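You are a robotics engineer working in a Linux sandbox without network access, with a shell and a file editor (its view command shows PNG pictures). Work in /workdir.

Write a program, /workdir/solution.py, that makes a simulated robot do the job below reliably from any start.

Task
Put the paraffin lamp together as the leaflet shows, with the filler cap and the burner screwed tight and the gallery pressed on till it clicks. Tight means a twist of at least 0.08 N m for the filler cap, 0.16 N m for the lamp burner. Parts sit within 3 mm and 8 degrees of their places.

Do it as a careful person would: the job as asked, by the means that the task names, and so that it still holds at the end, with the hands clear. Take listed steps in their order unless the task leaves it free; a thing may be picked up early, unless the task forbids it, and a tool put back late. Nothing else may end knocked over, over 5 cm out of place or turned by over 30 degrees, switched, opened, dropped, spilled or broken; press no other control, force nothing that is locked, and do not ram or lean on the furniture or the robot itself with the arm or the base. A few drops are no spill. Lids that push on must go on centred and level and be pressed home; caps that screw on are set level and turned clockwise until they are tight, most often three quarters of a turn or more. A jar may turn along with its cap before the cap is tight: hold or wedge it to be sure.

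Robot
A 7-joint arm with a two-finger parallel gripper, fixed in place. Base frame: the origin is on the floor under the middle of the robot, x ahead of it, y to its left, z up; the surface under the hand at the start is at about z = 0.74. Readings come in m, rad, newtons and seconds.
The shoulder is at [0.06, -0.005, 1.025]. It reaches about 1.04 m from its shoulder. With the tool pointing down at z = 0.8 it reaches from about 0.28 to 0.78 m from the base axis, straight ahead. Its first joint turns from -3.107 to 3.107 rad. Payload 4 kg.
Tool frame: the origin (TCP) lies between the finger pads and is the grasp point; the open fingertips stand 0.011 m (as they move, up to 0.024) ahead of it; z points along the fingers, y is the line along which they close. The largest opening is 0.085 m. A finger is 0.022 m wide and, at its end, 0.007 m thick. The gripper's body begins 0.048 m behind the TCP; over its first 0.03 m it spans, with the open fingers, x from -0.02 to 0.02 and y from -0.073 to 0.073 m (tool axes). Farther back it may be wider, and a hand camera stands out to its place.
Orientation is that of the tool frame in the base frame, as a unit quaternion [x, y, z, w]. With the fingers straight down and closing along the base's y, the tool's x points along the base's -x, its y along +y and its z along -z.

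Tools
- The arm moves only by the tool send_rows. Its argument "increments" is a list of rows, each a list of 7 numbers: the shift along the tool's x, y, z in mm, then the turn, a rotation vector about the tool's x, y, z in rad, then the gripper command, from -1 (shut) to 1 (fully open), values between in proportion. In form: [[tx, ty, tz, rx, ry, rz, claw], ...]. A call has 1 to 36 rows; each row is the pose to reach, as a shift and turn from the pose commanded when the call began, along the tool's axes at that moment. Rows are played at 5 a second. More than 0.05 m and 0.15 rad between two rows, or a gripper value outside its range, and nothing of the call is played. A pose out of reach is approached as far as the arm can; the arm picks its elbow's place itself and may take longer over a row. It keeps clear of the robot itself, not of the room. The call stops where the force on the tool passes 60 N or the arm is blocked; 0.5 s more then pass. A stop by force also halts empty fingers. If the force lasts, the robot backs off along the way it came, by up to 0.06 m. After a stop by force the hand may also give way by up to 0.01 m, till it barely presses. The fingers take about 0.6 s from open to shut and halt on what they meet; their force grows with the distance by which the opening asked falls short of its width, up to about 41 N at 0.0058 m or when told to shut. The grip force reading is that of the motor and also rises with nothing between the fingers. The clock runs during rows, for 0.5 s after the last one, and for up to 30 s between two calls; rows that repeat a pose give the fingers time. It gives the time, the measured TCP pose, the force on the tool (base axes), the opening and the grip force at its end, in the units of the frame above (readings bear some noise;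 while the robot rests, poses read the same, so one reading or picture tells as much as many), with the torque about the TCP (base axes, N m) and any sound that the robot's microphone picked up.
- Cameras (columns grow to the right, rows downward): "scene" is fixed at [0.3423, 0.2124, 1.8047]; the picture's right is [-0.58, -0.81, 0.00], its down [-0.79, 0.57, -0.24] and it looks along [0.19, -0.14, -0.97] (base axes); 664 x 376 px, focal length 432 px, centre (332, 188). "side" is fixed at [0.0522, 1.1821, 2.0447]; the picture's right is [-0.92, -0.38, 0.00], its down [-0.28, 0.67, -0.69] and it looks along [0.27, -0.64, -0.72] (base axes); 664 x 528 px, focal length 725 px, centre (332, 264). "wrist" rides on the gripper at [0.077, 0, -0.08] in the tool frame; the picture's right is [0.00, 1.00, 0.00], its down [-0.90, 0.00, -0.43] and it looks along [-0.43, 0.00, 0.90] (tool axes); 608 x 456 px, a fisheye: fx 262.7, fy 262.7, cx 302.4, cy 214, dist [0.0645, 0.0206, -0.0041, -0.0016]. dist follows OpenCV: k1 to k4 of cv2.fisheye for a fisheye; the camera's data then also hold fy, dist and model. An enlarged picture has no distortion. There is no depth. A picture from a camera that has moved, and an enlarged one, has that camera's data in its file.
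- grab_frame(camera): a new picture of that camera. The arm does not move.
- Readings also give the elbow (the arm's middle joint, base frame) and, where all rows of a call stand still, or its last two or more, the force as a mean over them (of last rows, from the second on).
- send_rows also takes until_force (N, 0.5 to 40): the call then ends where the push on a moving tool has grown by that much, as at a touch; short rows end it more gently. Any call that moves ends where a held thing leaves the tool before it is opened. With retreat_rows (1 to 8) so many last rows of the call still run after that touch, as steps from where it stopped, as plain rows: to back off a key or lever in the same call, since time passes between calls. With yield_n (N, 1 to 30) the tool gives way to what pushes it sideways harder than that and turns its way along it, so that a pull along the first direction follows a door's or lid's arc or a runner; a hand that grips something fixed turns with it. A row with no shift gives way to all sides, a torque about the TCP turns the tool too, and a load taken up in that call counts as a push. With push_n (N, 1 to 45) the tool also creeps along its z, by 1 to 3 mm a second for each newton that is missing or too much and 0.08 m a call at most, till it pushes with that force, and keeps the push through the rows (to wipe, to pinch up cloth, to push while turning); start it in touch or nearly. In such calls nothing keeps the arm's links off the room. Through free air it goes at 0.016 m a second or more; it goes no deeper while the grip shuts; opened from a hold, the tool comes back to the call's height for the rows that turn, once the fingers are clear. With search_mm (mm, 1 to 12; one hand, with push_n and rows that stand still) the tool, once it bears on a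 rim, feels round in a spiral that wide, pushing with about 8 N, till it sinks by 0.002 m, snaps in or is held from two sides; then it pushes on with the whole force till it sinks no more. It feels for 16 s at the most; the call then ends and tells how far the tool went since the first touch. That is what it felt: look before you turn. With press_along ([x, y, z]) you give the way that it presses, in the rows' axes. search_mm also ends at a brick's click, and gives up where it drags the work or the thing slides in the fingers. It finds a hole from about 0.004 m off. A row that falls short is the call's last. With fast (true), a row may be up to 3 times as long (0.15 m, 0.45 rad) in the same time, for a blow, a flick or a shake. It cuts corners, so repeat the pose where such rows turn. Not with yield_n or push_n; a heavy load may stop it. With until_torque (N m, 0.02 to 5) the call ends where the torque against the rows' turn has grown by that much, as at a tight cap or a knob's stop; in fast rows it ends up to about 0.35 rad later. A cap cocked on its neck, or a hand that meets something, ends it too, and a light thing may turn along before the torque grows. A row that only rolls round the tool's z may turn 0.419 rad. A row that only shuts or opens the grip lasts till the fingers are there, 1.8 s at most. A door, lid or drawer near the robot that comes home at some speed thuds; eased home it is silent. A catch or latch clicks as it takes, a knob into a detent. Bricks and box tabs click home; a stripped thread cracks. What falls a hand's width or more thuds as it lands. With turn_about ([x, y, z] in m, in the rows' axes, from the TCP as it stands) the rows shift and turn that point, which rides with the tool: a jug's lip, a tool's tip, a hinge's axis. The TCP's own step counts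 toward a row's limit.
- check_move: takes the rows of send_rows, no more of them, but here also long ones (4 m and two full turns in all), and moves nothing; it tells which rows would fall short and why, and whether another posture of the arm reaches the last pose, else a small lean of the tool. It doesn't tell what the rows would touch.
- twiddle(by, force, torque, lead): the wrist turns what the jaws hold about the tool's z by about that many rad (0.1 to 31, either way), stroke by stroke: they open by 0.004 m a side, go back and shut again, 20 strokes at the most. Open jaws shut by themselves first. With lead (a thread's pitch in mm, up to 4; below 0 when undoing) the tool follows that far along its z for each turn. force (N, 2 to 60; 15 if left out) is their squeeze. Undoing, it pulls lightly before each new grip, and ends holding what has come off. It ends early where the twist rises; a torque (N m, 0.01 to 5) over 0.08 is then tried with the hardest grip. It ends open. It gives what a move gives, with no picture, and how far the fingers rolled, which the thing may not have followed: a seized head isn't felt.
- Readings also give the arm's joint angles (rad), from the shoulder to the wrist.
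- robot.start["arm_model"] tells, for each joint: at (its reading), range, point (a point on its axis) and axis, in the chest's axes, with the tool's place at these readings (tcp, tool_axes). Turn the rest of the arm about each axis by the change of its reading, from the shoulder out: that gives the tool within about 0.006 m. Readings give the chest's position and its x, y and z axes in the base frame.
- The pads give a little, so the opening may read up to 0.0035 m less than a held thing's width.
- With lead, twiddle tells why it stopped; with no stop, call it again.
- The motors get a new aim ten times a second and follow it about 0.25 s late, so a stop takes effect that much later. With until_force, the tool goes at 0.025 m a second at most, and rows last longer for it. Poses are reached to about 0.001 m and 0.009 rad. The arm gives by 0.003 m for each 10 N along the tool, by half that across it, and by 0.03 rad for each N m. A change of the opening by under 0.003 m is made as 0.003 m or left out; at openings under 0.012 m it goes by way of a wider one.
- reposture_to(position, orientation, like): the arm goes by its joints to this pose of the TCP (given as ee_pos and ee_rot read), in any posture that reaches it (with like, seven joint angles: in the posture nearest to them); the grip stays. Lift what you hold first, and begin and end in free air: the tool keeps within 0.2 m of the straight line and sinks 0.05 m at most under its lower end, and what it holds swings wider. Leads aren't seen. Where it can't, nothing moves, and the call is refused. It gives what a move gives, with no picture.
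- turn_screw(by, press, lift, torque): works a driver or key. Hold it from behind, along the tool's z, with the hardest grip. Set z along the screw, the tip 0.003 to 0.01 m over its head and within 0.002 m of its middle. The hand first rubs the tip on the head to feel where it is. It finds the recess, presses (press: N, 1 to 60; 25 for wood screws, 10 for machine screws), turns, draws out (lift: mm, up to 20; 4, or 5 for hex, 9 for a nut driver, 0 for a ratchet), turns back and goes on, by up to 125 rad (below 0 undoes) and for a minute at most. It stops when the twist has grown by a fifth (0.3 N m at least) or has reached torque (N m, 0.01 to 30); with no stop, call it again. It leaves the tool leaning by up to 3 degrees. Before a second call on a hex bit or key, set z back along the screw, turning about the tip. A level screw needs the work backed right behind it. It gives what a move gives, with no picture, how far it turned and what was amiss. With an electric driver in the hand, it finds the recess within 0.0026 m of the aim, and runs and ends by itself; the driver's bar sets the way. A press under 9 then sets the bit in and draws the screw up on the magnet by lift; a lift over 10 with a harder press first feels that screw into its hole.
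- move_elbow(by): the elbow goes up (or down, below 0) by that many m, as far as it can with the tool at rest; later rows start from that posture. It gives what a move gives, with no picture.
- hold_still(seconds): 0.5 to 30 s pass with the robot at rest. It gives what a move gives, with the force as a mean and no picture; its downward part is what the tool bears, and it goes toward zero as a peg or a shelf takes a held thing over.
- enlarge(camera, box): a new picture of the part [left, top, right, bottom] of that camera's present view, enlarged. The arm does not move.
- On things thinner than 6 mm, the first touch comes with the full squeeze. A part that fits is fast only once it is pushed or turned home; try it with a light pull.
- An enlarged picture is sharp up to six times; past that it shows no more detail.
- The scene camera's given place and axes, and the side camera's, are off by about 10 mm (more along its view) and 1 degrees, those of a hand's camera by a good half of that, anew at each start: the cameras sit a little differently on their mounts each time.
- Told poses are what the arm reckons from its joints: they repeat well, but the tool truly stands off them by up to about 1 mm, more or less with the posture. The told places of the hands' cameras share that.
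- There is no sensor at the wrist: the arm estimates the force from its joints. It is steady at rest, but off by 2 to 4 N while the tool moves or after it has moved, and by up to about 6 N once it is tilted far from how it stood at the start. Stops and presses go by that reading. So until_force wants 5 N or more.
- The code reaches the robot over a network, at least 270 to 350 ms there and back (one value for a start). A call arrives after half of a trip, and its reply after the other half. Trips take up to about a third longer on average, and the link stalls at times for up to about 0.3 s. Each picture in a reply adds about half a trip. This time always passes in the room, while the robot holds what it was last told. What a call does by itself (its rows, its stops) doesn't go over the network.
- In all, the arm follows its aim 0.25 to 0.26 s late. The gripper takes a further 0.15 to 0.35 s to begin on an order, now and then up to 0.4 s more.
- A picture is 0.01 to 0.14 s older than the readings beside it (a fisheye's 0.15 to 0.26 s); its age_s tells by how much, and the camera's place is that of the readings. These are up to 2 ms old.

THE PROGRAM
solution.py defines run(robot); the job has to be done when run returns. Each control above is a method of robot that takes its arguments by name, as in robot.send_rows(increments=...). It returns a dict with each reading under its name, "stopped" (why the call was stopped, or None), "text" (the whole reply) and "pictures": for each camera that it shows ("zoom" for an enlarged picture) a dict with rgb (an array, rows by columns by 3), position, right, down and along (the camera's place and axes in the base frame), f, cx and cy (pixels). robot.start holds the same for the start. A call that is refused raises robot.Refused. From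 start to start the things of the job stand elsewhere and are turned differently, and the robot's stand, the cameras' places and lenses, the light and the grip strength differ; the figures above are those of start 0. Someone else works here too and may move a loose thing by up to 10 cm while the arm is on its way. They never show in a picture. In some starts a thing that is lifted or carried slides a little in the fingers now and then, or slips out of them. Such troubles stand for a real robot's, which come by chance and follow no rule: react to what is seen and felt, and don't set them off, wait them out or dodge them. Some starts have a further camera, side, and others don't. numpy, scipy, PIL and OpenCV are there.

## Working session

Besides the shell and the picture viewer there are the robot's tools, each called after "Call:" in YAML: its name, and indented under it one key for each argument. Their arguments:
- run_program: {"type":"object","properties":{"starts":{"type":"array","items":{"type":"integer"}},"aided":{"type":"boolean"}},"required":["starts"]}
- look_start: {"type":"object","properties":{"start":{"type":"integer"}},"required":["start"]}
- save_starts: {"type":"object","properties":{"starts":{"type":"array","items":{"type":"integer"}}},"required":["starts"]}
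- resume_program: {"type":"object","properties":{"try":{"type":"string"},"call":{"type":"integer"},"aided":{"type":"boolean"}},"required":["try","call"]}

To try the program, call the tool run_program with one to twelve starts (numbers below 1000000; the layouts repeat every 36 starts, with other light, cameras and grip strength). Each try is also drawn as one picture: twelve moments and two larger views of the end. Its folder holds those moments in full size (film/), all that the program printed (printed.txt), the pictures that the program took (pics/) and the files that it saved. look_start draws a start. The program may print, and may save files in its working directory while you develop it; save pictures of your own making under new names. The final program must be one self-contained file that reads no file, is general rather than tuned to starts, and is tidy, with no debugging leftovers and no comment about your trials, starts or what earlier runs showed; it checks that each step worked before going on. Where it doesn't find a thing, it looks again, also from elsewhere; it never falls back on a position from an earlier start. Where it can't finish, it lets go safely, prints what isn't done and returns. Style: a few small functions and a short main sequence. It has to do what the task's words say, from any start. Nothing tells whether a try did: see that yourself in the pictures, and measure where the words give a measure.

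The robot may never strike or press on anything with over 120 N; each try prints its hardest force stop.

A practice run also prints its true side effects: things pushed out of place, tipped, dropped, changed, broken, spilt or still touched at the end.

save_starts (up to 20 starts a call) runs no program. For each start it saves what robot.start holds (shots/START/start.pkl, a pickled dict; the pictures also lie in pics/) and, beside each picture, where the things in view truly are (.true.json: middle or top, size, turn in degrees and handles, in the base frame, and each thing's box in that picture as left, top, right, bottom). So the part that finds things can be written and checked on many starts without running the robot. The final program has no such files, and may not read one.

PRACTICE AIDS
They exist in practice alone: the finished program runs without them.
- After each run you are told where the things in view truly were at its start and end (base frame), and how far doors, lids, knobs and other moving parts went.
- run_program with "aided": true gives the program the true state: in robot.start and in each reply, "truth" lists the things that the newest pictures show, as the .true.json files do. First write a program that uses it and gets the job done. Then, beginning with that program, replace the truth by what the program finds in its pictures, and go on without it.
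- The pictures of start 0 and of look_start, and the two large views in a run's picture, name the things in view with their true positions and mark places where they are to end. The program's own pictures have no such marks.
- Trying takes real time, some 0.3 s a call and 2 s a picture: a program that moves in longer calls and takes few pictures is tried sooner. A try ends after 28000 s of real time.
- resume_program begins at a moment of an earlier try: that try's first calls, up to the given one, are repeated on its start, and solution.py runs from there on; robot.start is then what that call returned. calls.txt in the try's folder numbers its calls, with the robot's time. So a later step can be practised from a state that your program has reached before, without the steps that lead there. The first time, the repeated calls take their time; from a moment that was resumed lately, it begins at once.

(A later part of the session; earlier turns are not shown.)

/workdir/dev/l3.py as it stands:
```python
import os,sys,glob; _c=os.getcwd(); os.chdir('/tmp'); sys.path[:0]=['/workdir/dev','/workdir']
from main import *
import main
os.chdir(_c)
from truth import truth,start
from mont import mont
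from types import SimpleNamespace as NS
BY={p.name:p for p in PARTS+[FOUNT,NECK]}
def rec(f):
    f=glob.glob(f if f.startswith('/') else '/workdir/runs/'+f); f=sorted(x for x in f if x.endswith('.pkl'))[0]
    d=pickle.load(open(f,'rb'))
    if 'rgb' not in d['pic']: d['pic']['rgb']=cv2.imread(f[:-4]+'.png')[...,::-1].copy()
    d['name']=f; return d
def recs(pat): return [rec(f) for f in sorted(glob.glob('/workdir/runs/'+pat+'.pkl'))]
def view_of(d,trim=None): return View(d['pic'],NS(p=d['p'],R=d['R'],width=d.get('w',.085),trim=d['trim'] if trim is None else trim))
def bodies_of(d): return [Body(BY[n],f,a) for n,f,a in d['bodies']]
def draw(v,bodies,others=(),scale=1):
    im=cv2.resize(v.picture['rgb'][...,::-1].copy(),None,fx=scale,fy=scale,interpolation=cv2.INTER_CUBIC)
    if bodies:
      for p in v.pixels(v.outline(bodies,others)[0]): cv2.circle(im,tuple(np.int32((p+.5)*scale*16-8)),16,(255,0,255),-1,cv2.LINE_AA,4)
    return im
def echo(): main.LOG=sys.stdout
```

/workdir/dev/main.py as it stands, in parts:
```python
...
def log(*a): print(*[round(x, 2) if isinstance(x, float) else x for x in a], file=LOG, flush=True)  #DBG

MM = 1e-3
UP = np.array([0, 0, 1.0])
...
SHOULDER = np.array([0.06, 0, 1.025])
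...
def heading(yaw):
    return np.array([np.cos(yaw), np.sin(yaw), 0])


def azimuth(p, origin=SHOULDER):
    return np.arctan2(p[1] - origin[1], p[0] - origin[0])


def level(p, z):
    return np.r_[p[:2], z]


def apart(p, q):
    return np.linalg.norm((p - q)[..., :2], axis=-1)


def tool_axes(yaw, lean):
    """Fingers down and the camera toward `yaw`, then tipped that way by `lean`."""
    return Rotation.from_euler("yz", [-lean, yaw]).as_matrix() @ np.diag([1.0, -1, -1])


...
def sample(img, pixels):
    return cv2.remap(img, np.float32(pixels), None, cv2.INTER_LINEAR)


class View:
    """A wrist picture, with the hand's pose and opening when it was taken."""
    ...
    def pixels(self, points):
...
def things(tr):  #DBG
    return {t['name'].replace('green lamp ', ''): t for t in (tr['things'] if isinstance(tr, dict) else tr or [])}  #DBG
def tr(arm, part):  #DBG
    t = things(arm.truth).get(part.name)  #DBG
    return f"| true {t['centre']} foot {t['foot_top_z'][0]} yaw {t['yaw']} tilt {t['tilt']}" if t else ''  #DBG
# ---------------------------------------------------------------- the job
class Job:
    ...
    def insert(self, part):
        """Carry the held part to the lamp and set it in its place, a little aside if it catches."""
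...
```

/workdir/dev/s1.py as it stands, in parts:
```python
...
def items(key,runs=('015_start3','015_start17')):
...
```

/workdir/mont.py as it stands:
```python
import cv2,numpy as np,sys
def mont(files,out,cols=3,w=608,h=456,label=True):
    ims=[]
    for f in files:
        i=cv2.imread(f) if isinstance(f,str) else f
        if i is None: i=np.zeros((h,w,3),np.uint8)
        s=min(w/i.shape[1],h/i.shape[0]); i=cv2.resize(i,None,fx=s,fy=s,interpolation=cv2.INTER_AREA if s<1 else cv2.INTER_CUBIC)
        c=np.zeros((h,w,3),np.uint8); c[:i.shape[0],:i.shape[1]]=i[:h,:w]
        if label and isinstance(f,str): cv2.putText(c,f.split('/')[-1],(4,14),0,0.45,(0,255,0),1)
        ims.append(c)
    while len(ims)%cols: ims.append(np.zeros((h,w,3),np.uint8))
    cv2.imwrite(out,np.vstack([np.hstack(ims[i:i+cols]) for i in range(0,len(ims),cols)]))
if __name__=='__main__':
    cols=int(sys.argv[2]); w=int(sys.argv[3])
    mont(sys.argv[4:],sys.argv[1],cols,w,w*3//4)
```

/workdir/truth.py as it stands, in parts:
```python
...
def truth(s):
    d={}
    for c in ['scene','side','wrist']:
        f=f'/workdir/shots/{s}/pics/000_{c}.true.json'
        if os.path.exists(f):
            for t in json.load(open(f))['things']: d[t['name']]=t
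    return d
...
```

```bash
cd /workdir && cat truth.py && ls shots | tr '\n' ' ' && ls runs | tail -30 | tr '\n' ' '; cat > dev/cov.py <<'EOF'
import sys; sys.path.insert(0,'/workdir/dev')
from l3 import *
import json
pic=recs('028*134/001*')[0]['pic']
def V(p,yaw,lean): return View(pic,NS(p=p,R=tool_axes(yaw,lean),width=.085,trim=np.zeros(6)))
def cover(rows,name):
    cell=.004
    x,y=np.meshgrid(np.arange(0.16,1.04,cell),np.arange(-.7,.7,cell)); grid=np.dstack([x,y,0*x+.755]); W=0
    for radius,z,lean,turns in rows:
        for yaw in turns:
            v_=V(level(SHOULDER,z)+radius*heading(yaw),yaw,lean)
            u,v=np.moveaxis(v_.pixels(grid),-1,0)
            w=np.exp(-(apart(grid,v_.eye)/.25)**2)*(12<v)*(v<262)*(abs(u-304)<270); w*=w>.15; W=W+w
    im=cv2.applyColorMap(np.uint8(np.clip(W/(W+.3),0,1)*255),cv2.COLORMAP_VIRIDIS)
    im=cv2.resize(im,None,fx=2,fy=2,interpolation=cv2.INTER_NEAREST)
    for s in range(36):
        try: T=truth(s)
        except Exception as e: print(s,e); continue
        for n,t in (T.items() if isinstance(T,dict) else [(t['name'],t) for t in T]):
            c=t['centre']; q=(int((c[0]-.16)/cell*2),int((c[1]+.7)/cell*2))
            if any(k in n for k in('cap','wick','burner','spreader','ring','gallery','chimney','shade')): cv2.circle(im,q,2,(0,0,255),-1)
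            elif 'fount' in n: cv2.circle(im,q,3,(255,0,0),-1)
            else: cv2.circle(im,q,3,(255,255,255),-1)
    cv2.imwrite(name,im)
if __name__=='__main__':
    cover([(0.50,1.08,0.25,(-0.8,-0.4,0,0.4,0.8)),(0.68,1.08,0.55,(0.68,0.34,0,-0.34,-0.68))],'v/cov1.png')
    cover([(0.36,1.10,0.1,(-0.8,-0.27,0.27,0.8)),(0.50,1.08,0.25,(-0.8,-0.4,0,0.4,0.8)),(0.68,1.08,0.55,(0.68,0.34,0,-0.34,-0.68))],'v/cov2.png')
    cover([(0.42,1.10,0.1,(-0.9,-0.45,0,0.45,0.9)),(0.66,1.08,0.45,(0.68,0.34,0,-0.34,-0.68))],'v/cov3.png')
    mont('v/cov.png',3,440,['v/cov1.png','v/cov2.png','v/cov3.png']) if 0 else cv2.imwrite('v/cov.png',np.hstack([cv2.imread(f'v/cov{i}.png') for i in (1,2,3)]))
EOF
python3 dev/cov.py
```

```text
import json,os,pickle
def truth(s):
    d={}
    for c in ['scene','side','wrist']:
        f=f'/workdir/shots/{s}/pics/000_{c}.true.json'
        if os.path.exists(f):
            for t in json.load(open(f))['things']: d[t['name']]=t
    return d
def start(s): return pickle.load(open(f'/workdir/shots/{s}/start.pkl','rb'))
0 1 10 11 12 13 14 15 16 17 18 19 2 20 21 22 23 24 25 26 27 28 29 3 30 31 32 33 34 35 36 37 38 39 4 5 6 7 8 9 022_start1 023_start1 024_start1 025_start1 025_start34 025_start8 026_start81 026_start82 026_start84 026_start85 026_start86 026_start88 026_start90 026_start92 026_start93 027_start2 027_start3 027_start4 028_start108 028_start113 028_start114 028_start115 028_start131 028_start132 028_start133 028_start134 028_start136 028_start137 028_start138 028_start140 
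```

View /workdir/v/cov.png

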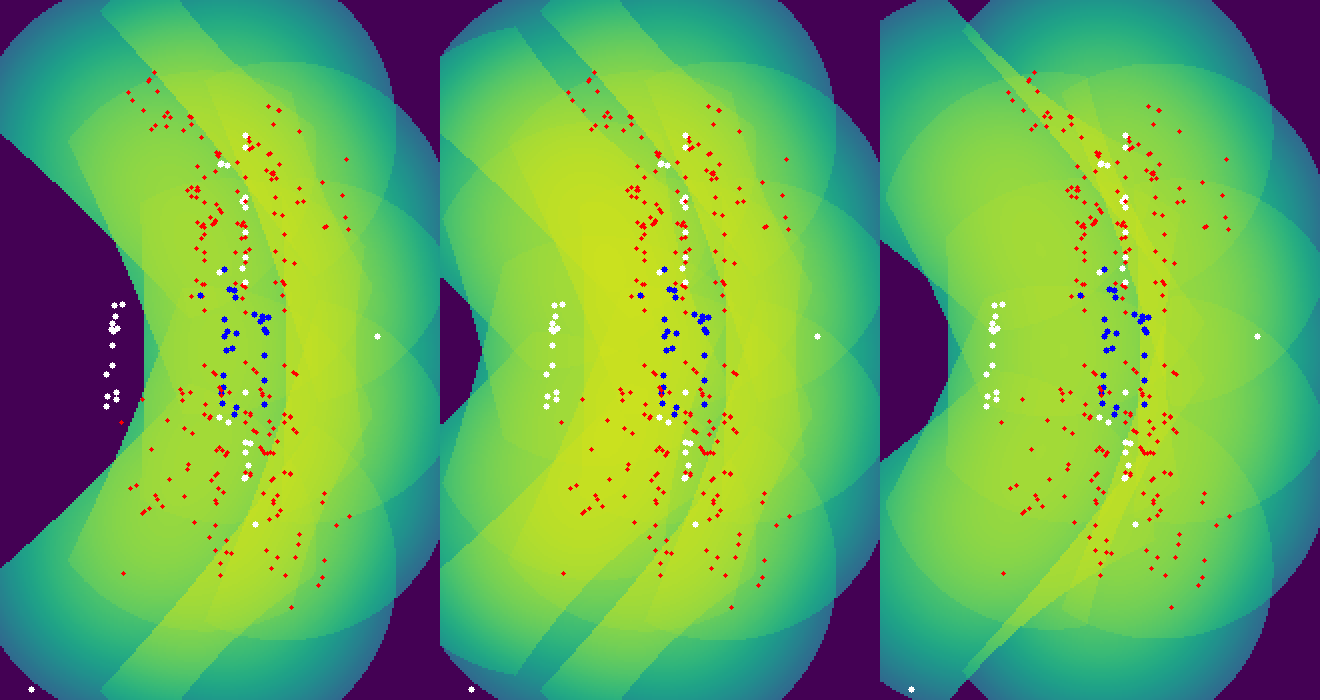

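```bash
cd /workdir && cat dev/slides.py && python3 dev/slides.py '02[5678]*' 2>&1 | head -70; grep -n -E "LOST|== " runs/028_start108/log.txt | head -20; grep -c LOST runs/02*/log.txt | grep -v ':0'
```

```text
import sys,re,glob,numpy as np
def nums(s): return [float(x) for x in re.findall(r'-?\d+\.?\d*(?:e-?\d+)?',s)]
for run in sorted(sum([glob.glob('/workdir/runs/'+a) for a in sys.argv[1:]],[])):
    out=[]; ff=0; part=''; st=''
    for l in open(run+'/log.txt'):
        k=l.split()[0]; h=l.split('|')[0]
        if k=='==': part=''.join(w[:3] for w in l.split()[1:-2][-2:])
        if k=='jaws' and l.split()[1]=='0.0': ff=max(ff,nums(l)[2]); st='a'
        if k=='LOWER': st='b'
        if k=='hold':
            n=nums(h[h.index('top'):])
            if np.linalg.norm(n[3:6])>1.5: out.append(f'{part}.{st}({n[3]:.1f},{n[5]:.1f})')
            st='c'
        if k=='LOST': out.append(f'{part}.LOST')
    if out: print(run.split('/')[-1].replace('start',''),f'F{ff:.0f}',*out)
025_1 F26 glachi.b(2.4,-2.3)
025_34 F40 filcap.a(-1.5,1.7) flaspr.a(-1.9,2.9)
025_8 F34 flaspr.a(-2.0,3.3) smocap.a(-0.0,4.1)
026_81 F36 wicsle.a(-3.3,2.1) wicsle.b(1.1,-1.3)
026_82 F30 sharin.a(-0.8,3.5) glachi.LOST lamsha.b(1.3,-0.9)
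026_86 F42 smocap.a(0.4,2.5)
026_88 F29 filcap.a(1.9,-2.8) glachi.a(-0.5,2.6)
026_93 F33 filcap.a(1.7,-2.7) wicsle.a(-1.6,-0.3)
027_2 F25 filcap.a(-3.6,4.7) filcap.b(2.6,-4.1) lambur.a(-1.5,1.7) flaspr.a(-3.3,7.5) flaspr.b(1.2,-2.2) flaspr.c(1.4,-2.4)
027_4 F33 filcap.a(-0.6,3.6) wicsle.a(-0.8,-1.9) flaspr.b(-1.1,1.7) flaspr.b(-2.0,3.2) sharin.LOST
028_108 F32 filcap.a(0.8,-4.4) wicsle.a(1.3,9.8) wicsle.b(-1.4,2.1) lambur.a(0.1,2.5) sharin.LOST
028_115 F41 filcap.a(0.2,-2.8) filcap.b(-1.4,5.1) sharin.LOST
028_133 F40 filcap.a(-1.3,1.9) lamsha.LOST
028_136 F37 chigal.b(-3.3,5.2)
028_140 F34 flaspr.a(-2.8,4.1) flaspr.b(1.9,-2.7) flaspr.c(-1.1,3.3) sharin.LOST smocap.a(-0.5,5.2)
38:== filler cap 87.6 28.11
91:== wick sleeve 278.7 31.01
118:== lamp burner 324.7 33.2
168:== flame spreader 493.5 35.85
194:== shade ring 534.0 37.59
209:  LOST 0.0 | true [0.547, 0.099, 0.787] foot 0.728 yaw -66.0 tilt 51
runs/026_start82/log.txt:1
runs/027_start4/log.txt:1
runs/028_start108/log.txt:1
runs/028_start115/log.txt:1
runs/028_start133/log.txt:1
runs/028_start140/log.txt:1
```

```bash
cd /workdir && awk '/== shade ring/{f=1} f{print; n++} n>28{exit}' runs/028_start108/log.txt | cut -c1-260; ls runs/028_start108 | head -5; cat runs/028_start108/printed.txt | tail
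```

```text
== shade ring 534.0 37.59
  pose 0.0 0.0 gap 40.78
   move [467.85 -90.4  927.87] [-0.22  0.  ] err [-0.75  0.4  -0.07] rot [ 3.76 -2.42 -2.31] F [-0.1, 0.9, -0.3] q [-0.16  0.38  0.09  1.79 -0.04  0.97  0.04] w 34.0  
   move [467.85 -90.4  919.27] [-0.22  0.  ] err [-0.65  0.4  -0.77] rot [ 0.22  1.99 -0.33] F [-0.2, 0.1, 1.6] q [-0.16  0.4   0.09  1.8  -0.04  0.95  0.04] w 33.7  {'until_force': 10}
  over [ 541.93 -107.26  744.5 ] 0.96 | true [0.542, -0.107, 0.749] foot 0.744 yaw -90.0 tilt 0
   jaws 57.6 57.7 0.1 [-0.2, 0.1, 1.6]
   move [ 541.93 -107.26  919.15] [-0.22  0.  ] err [ 0.37 -0.04 -0.25] rot [ 0.44  3.98 -2.31] F [0.1, 0.7, 0.5] q [-0.16  0.55  0.09  1.53 -0.05  1.06  0.05] w 58.1  
   move [ 541.93 -107.26  793.66] [-0.22  0.  ] err [0.27 0.06 0.04] rot [ 0.22  1.99 -0.33] F [-0.4, 1.2, 2.6] q [-0.18  0.74  0.07  1.67 -0.07  0.74  0.07] w 57.7  {'until_force': 10}
  hover [ 542.68 -107.05  743.16] 0.91
   move [ 542.68 -107.05  769.82] [-0.22  0.  ] err [ 0.32  0.15 -0.12] rot [ 0.    0.   -0.33] F [-0.8, -0.5, 0.9] q [-0.18  0.78  0.07  1.68 -0.08  0.68  0.07] w 57.7  {'until_force': 10}
  last [ 542.65 -107.21  743.16] 0.88 y 0.23 | true [0.542, -0.107, 0.749] foot 0.744 yaw -90.0 tilt 0
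   jaws 0.0 42.9 31.7 [-1.7, -0.6, 1.1]
   move [ 542.73 -107.05  804.84] [-0.22  0.  ] err [-0.83  0.25  0.76] rot [-4.41 -3.54 -2.31] F [0.4, -2.5, -0.4] q [-0.17  0.71  0.08  1.67 -0.07  0.76  0.06] w 42.9  
   move [ 542.64 -107.02  927.87] [-0.22  0.  ] err [-0.94  0.32 -0.27] rot [-4.19 -1.55 -0.33] F [0.5, -0.7, 0.8] q [-0.16  0.54  0.09  1.53 -0.05  1.07  0.04] w 42.9  
   move [538.36  96.39 927.87] [0.2 0. ] err [-0.36  0.51 -0.17] rot [-2.23 -2.06  1.48] F [0.7, 0.4, 1.7] q [ 0.17  0.53 -0.05  1.55  0.03  1.06 -0.02] w 0.0 stopped in row 6: the held thing left the tool; the commanded pose is now the measured one 
  LOST 0.0 | true [0.547, 0.099, 0.787] foot 0.728 yaw -66.0 tilt 51
   jaws 57.6 58.1 0.0 [0.7, 0.3, 1.7]
   move [ 408.35 -358.68 1080.  ] [-0.8   0.25] err [ 0.75  0.68 -0.6 ] rot [-0.33 -2.07  5.46] F [-0.4, -0.3, 1.3] q [-0.54  0.27  0.36  1.47 -0.13  1.16  0.12] w 58.1  
   move [ 520.53 -194.71 1080.  ] [-0.4   0.25] err [-0.23 -1.29  0.2 ] rot [-0.82 -1.58  0.05] F [0.6, -0.6, 0.8] q [-0.26  0.27  0.19  1.47 -0.07  1.16  0.06] w 58.1  
   move [ 560.    0. 1080.] [0.   0.25] err [-0.3  0.4  0.5] rot [1.99 3.28 0.25] F [-1.2, -0.5, 0.9] q [ 0.01  0.27  0.02  1.46 -0.01  1.17  0.01] w 58.1  
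   move [ 520.53  194.71 1080.  ] [0.4  0.25] err [ 0.07 -0.21  0.  ] rot [2.37 0.76 0.24] F [-0.5, -1.6, 2.1] q [ 0.28  0.28 -0.15  1.45  0.05  1.16 -0.04] w 58.1  
   move [ 408.35  358.68 1080.  ] [0.8  0.25] err [-0.55 -1.08 -0.1 ] rot [-1.49 -2.84 -5.69] F [-0.4, -1.9, 2.3] q [ 0.57  0.29 -0.32  1.45  0.12  1.16 -0.1 ] w 58.1  
   move [ 588.75  427.58 1080.  ] [0.68 0.55] err [ 0.55 -0.28  0.  ] rot [ 1.48 -1.7   0.34] F [-0.2, 0.4, 0.2] q [ 0.54  0.53 -0.24  1.2   0.18  0.87 -0.11] w 58.1  
   move [ 701.07  226.77 1080.  ] [0.34 0.55] err [0.33 1.03 0.9 ] rot [-0.02 -2.98  2.31] F [-0.4, -1.2, 0.0] q [ 0.26  0.52 -0.14  1.2   0.11  0.87 -0.07] w 58.1  
   move [ 740.    0. 1080.] [0.   0.55] err [-0.4  1.  -0.6] rot [-0.54 -1.1   1.93] F [-0.4, 0.1, 0.5] q [-0.03  0.52 -0.05  1.21  0.04  0.87 -0.02] w 58.1  
   move [ 701.07 -226.77 1080.  ] [-0.34  0.55] err [-0.77 -0.13 -0.3 ] rot [ 3.16 -1.01  2.78] F [-0.9, 0.7, 2.4] q [-0.32  0.51  0.04  1.21 -0.04  0.87  0.03] w 58.1  
   move [ 588.75 -427.58 1080.  ] [-0.68  0.55] err [ 0.75  0.98 -0.4 ] rot [ 1.64 -2.81  2.5 ] F [0.2, -0.4, 1.1] q [-0.6   0.51  0.14  1.21 -0.11  0.87  0.07] w 58.1  
  spot white lamp shade [ 659.3  -201.19  742.42] [1.85 0.47 0.83 0.81]
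  spot shade ring [693.8  402.6  738.27] [0.92 0.84 0.52 0.55]
001_survey_.pkl
001_survey_.png
002_survey_.pkl
002_survey_.png
003_survey_.pkl
Not done: shade ring, chimney gallery, glass chimney, white lamp shade, smoke cap
```

```bash
cd /workdir && for r in 026_start82 028_start115 028_start133 028_start140; do echo $r; grep -B6 -A0 LOST runs/$r/log.txt | sed -E 's/ (q|rot|F) \[[^]]*\]//g' | cut -c1-200; done; cat runs/028_start108/calls.txt | grep -n "left the tool" | head; sed -n 1,3p runs/028_start108/calls.txt | cut -c1-300
```

```text
026_start82
  last [732.62 449.39 743.58] 0.74 y -0.65 | true [0.732, 0.45, 0.809] foot 0.744 yaw 80.0 tilt 0
   jaws 0.0 34.8 29.6 [-1.0, -0.2, -1.9]
   move [726.86 445.24 904.22] [0.59 0.5 ] err [ 0.14 -0.24 -1.02] w 34.8  
   move [ 726.87  445.22 1024.06] [0.59 0.5 ] err [   0.03   -0.12 -109.96] w 0.0 stopped in row 1: the held thing left the tool; the commanded pose is now the measured one 
   move [ 726.9   445.1  1024.06] [0.59 0.5 ] err [ 0.6  -0.5  -0.36] w 0.0  
   move [ 532.01   73.85 1024.06] [0.16 0.5 ] err [ 1.29  0.55 -0.16] w 0.0  
  LOST 0.0 | true [0.728, 0.443, 0.809] foot 0.744 yaw 80.0 tilt 0
028_start115
  last [703.29 260.78 744.26] 0.9 y -0.04 | true [0.703, 0.26, 0.749] foot 0.744 yaw 75.0 tilt 0
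   jaws 0.0 43.7 40.9 [0.9, -0.4, -0.9]
   move [702.   259.97 807.02] [0.38 0.1 ] err [0.4  0.43 0.88] w 31.3 stopped in row 1: the held thing left the tool; the commanded pose is now the measured one 
   move [702.4  260.4  928.48] [0.38 0.1 ] err [   0.6     0.2  -110.98] w 0.0 stopped in row 1: the held thing left the tool; the commanded pose is now the measured one 
   move [703.   260.6  928.48] [0.38 0.1 ] err [ 0.2  -0.4  -1.48] w 0.0  
   move [511.41  41.85 928.48] [0.09 0.1 ] err [ 0.19  0.25 -0.58] w 0.0  
  LOST 0.0 | true [0.704, 0.261, 0.749] foot 0.744 yaw 74.0 tilt 0
028_start133
  last [592.42 300.8  743.3 ] 1.0 y 0.0 | true [0.592, 0.301, 0.787] foot 0.744 yaw 90.0 tilt 0
   jaws 0.0 56.7 38.9 [4.1, 0.5, 1.2]
   move [584.84 296.71 874.58] [0.51 0.8 ] err [ 0.36 -0.31  0.12] w 46.5 stopped in row 1: the held thing left the tool; the commanded pose is now the measured one 
   move [ 585.2   296.4  1099.17] [0.51 0.8 ] err [  -0.3    -0.1  -215.07] w 0.0 stopped in row 1: the held thing left the tool; the commanded pose is now the measured one 
   move [ 584.9   296.3  1099.17] [0.51 0.8 ] err [ 0.   -0.5  -1.07] w 0.0  
   move [ 680.17   11.88 1099.17] [0.02 0.8 ] err [-0.57  0.92 -0.07] w 0.0  
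  LOST 0.0 | true [0.589, 0.305, 0.787] foot 0.744 yaw 90.0 tilt 0
028_start140
   jaws 0.0 44.1 33.7 [-0.2, 0.7, 4.5]
   move [ 542.78 -324.6   805.88] [-0.59  0.  ] err [ 0.42 -0.2   0.62] w 23.2 stopped in row 1: the held thing left the tool; the commanded pose is now the measured one 
   move [ 543.2  -324.8   928.37] [-0.59 -0.  ] err [   0.4    -0.4  -112.07] w 0.0 stopped in row 1: the held thing left the tool; the commanded pose is now the measured one 
   move [ 543.6  -325.2   928.37] [-0.59 -0.  ] err [-0.3   1.1   0.13] w 0.0  
   move [466.8  -89.97 928.37] [-0.22 -0.  ] err [ 0.1   0.87 -0.57] w 0.0  
   move [466.8  -89.97 925.54] [-0.22 -0.  ] err [ 0.1   0.27 -0.34] w 0.0  {'until_force': 10}
  LOST 0.0 | true [0.543, -0.322, 0.749] foot 0.744 yaw -88.0 tilt 0
1 0.9 s send_rows
2 8.7 s reposture_to
3 11.1 s send_rows
```

```bash
cd /workdir && ls runs/028_start108/*shade_ring*.png | head -5; python3 mont.py v/ring.png 3 440 $(ls runs/028_start108/*pick_shade_ring*.png | head -3) $(ls runs/028_start115/*pick_shade_ring*.png | head -3)
```

```text
runs/028_start108/048_pick_shade_ring.png
runs/028_start108/049_pick_shade_ring.png
runs/028_start108/050_pick_shade_ring.png
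runs/028_start108/051_check_hold_shade_ring.png
runs/028_start108/062_pick_shade_ring.png
```

View /workdir/v/ring.png

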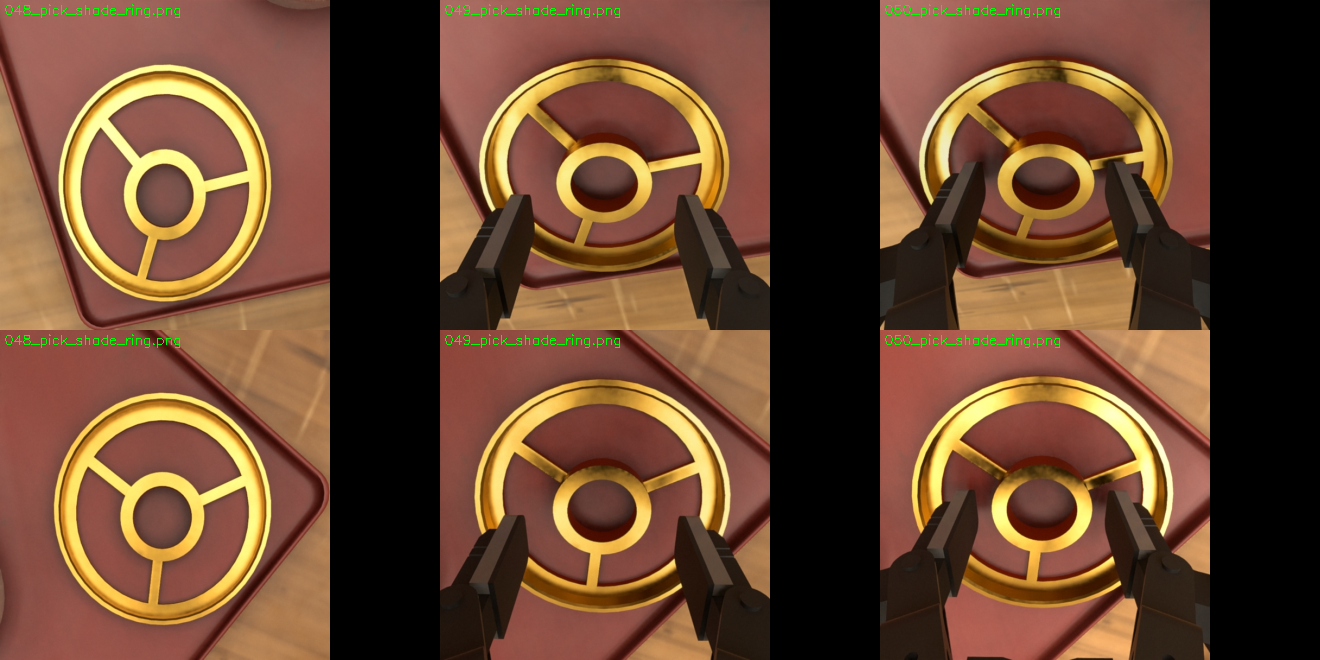

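```bash
cd /workdir && cat > dev/tray.py <<'EOF'
import sys; sys.path.insert(0,'/workdir/dev')
from l3 import *
T=truth(0); print({k:(v['centre'],v.get('size'),v.get('yaw')) for k,v in T.items() if 'tray' in k}, list(T))
res={}
for s in range(36):
    T=truth(s); tr_=[v for k,v in T.items() if 'tray' in k]
    for k,v in T.items():
        n=k.replace('green lamp ','')
        if n in BY and n!='fount':
            for t in tr_:
                a=np.radians(t['yaw']); d=np.array(v['centre'])-t['centre']
                u=np.array([d@heading(a),d@heading(a+np.pi/2)]); h=np.array(t['size'][:2])/2
                g=(h-abs(u)).min()
                if g>0: res.setdefault(n,[]).append(round((g-BY[n].radius)*1e3))
for k,v in res.items(): print(k,len(v),sorted(v)[:12])
EOF
python3 dev/tray.py
cat > dev/spk.py <<'EOF'
import sys; sys.path.insert(0,'/workdir/dev')
from l3 import *
def spoke(view,ring):
    a=np.arange(0,2*np.pi,np.pi/90)
    points=ring.foot+UP*.0037+np.array([[r*MM*heading(t) for t in a] for r in range(30,44,2)])
    c=sample(view.picture['rgb'],view.pixels(points)).astype(float).mean(0)
    d=np.linalg.norm(c-np.median(c,0),axis=1)**2
    z=d@np.exp(3j*a)/d.sum()
    return np.angle(z)/3,abs(z)
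for run in sorted(glob.glob('/workdir/runs/02[5-8]*')):
    ds=recs(run.split('/')[-1]+'/*pick_shade_ring*')
    if len(ds)<2: continue
    d=ds[0]; b=bodies_of(ds[1])[0]; t=things(d['truth']).get('shade ring')
    if not t: continue
    s,q=spoke(view_of(d),b)
    print(run[-12:],round(np.degrees(s),1),round(q,2),t['yaw'],round((np.degrees(s)-t['yaw'])%30,1),round((np.degrees(s)-t['yaw'])%120,1))
EOF
python3 dev/spk.py
```

```text
{'red lamp tray': ([0.6, -0.155, 0.745], [0.23, 0.25, 0.011], -90.0)} ['green lamp fount', 'wick sleeve', 'flame spreader', 'shade ring', 'glass chimney', 'white lamp shade', 'smoke cap', 'filler cap', 'lamp burner', 'chimney gallery', 'red lamp tray']
shade ring 14 [10, 10, 10, 10, 10, 10, 10, 10, 10, 10, 10, 10]
white lamp shade 14 [10, 10, 10, 10, 10, 10, 10, 11, 11, 11, 11, 11]
wick sleeve 14 [34, 34, 34, 34, 34, 34, 34, 34, 34, 34, 34, 34]
flame spreader 14 [45, 45, 45, 45, 45, 45, 45, 45, 45, 45, 45, 45]
smoke cap 14 [23, 23, 23, 23, 23, 23, 23, 23, 23, 23, 23, 23]
filler cap 3 [8, 14, 56]
lamp burner 14 [28, 28, 28, 28, 29, 29, 29, 29, 29, 29, 29, 29]
chimney gallery 14 [19, 19, 19, 19, 19, 19, 19, 19, 19, 19, 19, 19]
glass chimney 3 [-2, 21, 24]
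s/025_start1 27.1 0.98 -93.0 0.1 0.1
/025_start34 -30.0 0.99 90.0 30.0 120.0
s/025_start8 -43.0 0.99 77.0 0.0 0.0
/026_start81 23.0 0.98 -97.0 0.0 0.0
/026_start82 -40.4 0.99 80.0 29.6 119.6
/026_start84 -36.1 0.99 84.0 29.9 119.9
/026_start85 32.6 0.98 -88.0 0.6 0.6
/026_start86 -31.2 0.99 88.0 0.8 0.8
/026_start88 29.4 0.97 -90.0 29.4 119.4
/026_start90 30.2 0.98 -90.0 0.2 0.2
/026_start92 29.9 0.98 -90.0 29.9 119.9
/026_start93 25.6 0.98 -94.0 29.6 119.6
s/027_start2 23.0 0.97 -97.0 0.0 0.0
s/027_start3 -30.0 0.99 90.0 0.0 0.0
s/027_start4 17.5 0.98 -102.0 29.5 119.5
028_start108 29.9 0.97 -90.0 29.9 119.9
028_start113 31.8 0.98 -88.0 29.8 119.8
028_start114 -21.0 0.99 99.0 0.0 0.0
028_start115 -44.9 0.99 75.0 0.1 0.1
028_start131 33.5 0.98 -86.0 29.5 119.5
028_start132 -29.7 0.99 90.0 0.3 0.3
028_start133 -29.6 0.99 90.0 0.4 0.4
028_start136 34.6 0.98 -86.0 0.6 0.6
028_start137 30.0 0.98 -90.0 30.0 120.0
028_start138 -30.6 0.99 90.0 29.4 119.4
028_start140 30.5 0.98 -90.0 0.5 0.5
```

```bash
cd /workdir && cat > dev/tray2.py <<'EOF'
import sys; sys.path.insert(0,'/workdir/dev')
from l3 import *
for s in range(36):
    T=truth(s); tr_=[v for k,v in T.items() if 'tray' in k]
    for n in ('filler cap','glass chimney'):
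        v=T.get(n)
        if not v: print(s,n,'not seen'); continue
        for t in tr_:
            a=np.radians(t['yaw']); d=np.array(v['centre'])-t['centre']
            u=np.array([d@heading(a),d@heading(a+np.pi/2)]); h=np.array(t['size'][:2])/2
            g=(h-abs(u)).min()
            if g>-.045: print(s,n,round(g*1e3),v['centre'],v['foot_top_z'],v['tilt'],'edge normal vs az',round(np.degrees(a+np.pi/2*(h-abs(u)).argmin()-azimuth(np.array(v['centre'])))%180))
print([ (s,list(k for k in truth(s) if k.replace('green lamp ','') not in BY)) for s in range(36)])
EOF
python3 dev/tray2.py
```

```text
1 filler cap 20 [0.537, 0.23, 0.751] [0.744, 0.759] 0 edge normal vs az 64
2 glass chimney 24 [0.493, -0.447, 0.809] [0.744, 0.874] 0 edge normal vs az 39
8 glass chimney 50 [0.756, 0.389, 0.809] [0.744, 0.874] 0 edge normal vs az 138
9 filler cap -45 [0.548, 0.345, 0.747] [0.74, 0.755] 0 edge normal vs az 55
10 filler cap -44 [0.755, -0.294, 0.747] [0.74, 0.755] 0 edge normal vs az 113
12 filler cap -37 [0.758, -0.437, 0.747] [0.74, 0.755] 0 edge normal vs az 122
14 filler cap 26 [0.749, -0.174, 0.751] [0.744, 0.759] 0 edge normal vs az 14
18 filler cap 68 [0.593, 0.201, 0.751] [0.744, 0.759] 0 edge normal vs az 159
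22 glass chimney 47 [0.722, 0.32, 0.809] [0.744, 0.874] 0 edge normal vs az 60
25 glass chimney -34 [0.809, 0.286, 0.805] [0.74, 0.87] 0 edge normal vs az 159
30 filler cap -35 [0.804, -0.335, 0.747] [0.74, 0.755] 0 edge normal vs az 114
31 glass chimney -45 [0.47, -0.554, 0.805] [0.74, 0.87] 0 edge normal vs az 131
32 glass chimney -29 [0.447, -0.479, 0.805] [0.74, 0.87] 0 edge normal vs az 51
34 filler cap -37 [0.812, -0.246, 0.747] [0.74, 0.755] 0 edge normal vs az 18
35 glass chimney -23 [0.804, 0.304, 0.805] [0.74, 0.87] 0 edge normal vs az 159
[(0, ['red lamp tray']), (1, ['blue lamp tray']), (2, ['red lamp tray']), (3, ['lamp leaflet']), (4, ['blue lamp tray']), (5, ['blue lamp tray']), (6, ['blue lamp tray']), (7, ['lamp leaflet']), (8, ['lamp leaflet', 'red lamp tray']), (9, ['blue lamp tray']), (10, ['blue lamp tray', 'lamp leaflet']), (11, []), (12, ['lamp leaflet', 'blue lamp tray']), (13, ['red lamp tray']), (14, ['lamp leaflet', 'blue lamp tray']), (15, ['barrel pump handle', 'lamp leaflet', 'red lamp tray']), (16, []), (17, ['red lamp tray']), (18, ['red lamp tray', 'blue lamp tray', 'lamp leaflet']), (19, ['red lamp tray']), (20, ['red lamp tray']), (21, []), (22, ['lamp leaflet', 'red lamp tray']), (23, ['blue lamp tray']), (24, ['lamp leaflet']), (25, ['red lamp tray', 'lamp leaflet']), (26, ['blue lamp tray']), (27, ['blue lamp tray']), (28, []), (29, []), (30, ['lamp leaflet', 'blue lamp tray']), (31, ['red lamp tray']), (32, ['red lamp tray']), (33, ['lamp leaflet']), (34, ['lamp leaflet', 'blue lamp tray']), (35, ['red lamp tray', 'lamp leaflet'])]
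```

```bash
cd /workdir && cat > dev/scores.py <<'EOF'
import sys,re,glob,numpy as np
def nums(s): return [float(x) for x in re.findall(r'-?\d+\.?\d*(?:e-?\d+)?',s)]
S={}
for run in sorted(sum([glob.glob('/workdir/runs/'+a) for a in sys.argv[1:]],[])):
    part='-'
    for l in open(run+'/log.txt'):
        h=l.split('|')[0]; k=l.split()[0]
        if l.startswith('=='): part=' '.join(l.split()[1:-2])[-7:]; continue
        if k in('over','hover','lamp','neck','sits','cal','chimney'): s=nums(h)[-1]
        elif k in('last','hold'): s=nums(h)[-2]
        else: continue
        S.setdefault(k,{}).setdefault(part,[]).append(s)
for k,v in S.items(): print(k,' | '.join(f"{p}:{','.join(f'{x*100:.0f}' for x in sorted(s)[:3])}" for p,s in v.items()))
EOF
python3 dev/scores.py '02[56]*' '028_start11*' '028_start13[2367]' '028_start138' '028_start140'
```

```text
cal -:93,93,93
neck -:86,86,87 | ler cap:79,81,83
over ler cap:85,94,94 |  sleeve:93,95,95 |  burner:87,89,89 | preader:100,100,100 | de ring:95,95,96 | gallery:36,91,92 | chimney:68,68,69 | p shade:100,100,100 | oke cap:100,100,100
hover ler cap:45,55,55 |  sleeve:86,86,87 |  burner:82,83,83 | preader:70,74,75 | de ring:19,89,90 | gallery:88,88,89 | chimney:64,65,66 | p shade:99,99,100 | oke cap:87,89,90
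last ler cap:42,46,50 |  sleeve:84,88,88 |  burner:82,82,83 | preader:60,69,72 | de ring:85,86,87 | gallery:62,78,85 | chimney:60,62,63 | p shade:98,98,99 | oke cap:69,85,88
hold ler cap:63,67,70 |  sleeve:82,83,86 |  burner:76,78,78 | preader:68,69,69 | de ring:81,83,84 | gallery:75,79,79 | chimney:60,62,64 | p shade:80,90,94 | oke cap:86,86,86
lamp ler cap:92,92,94 |  sleeve:83,84,86 |  burner:81,87,87 | preader:79,82,83 | de ring:76,78,79 | gallery:78,78,80 | chimney:82,86,86 | p shade:76,78,79 | oke cap:76,78,78
sits ler cap:66,80,80 |  sleeve:86,87,87 |  burner:86,86,87 | preader:87,88,88 | de ring:85,85,86 | gallery:88,88,90 | chimney:79,81,82 | p shade:98,98,98 | oke cap:93,95,96
chimney oke cap:57,76,80
```

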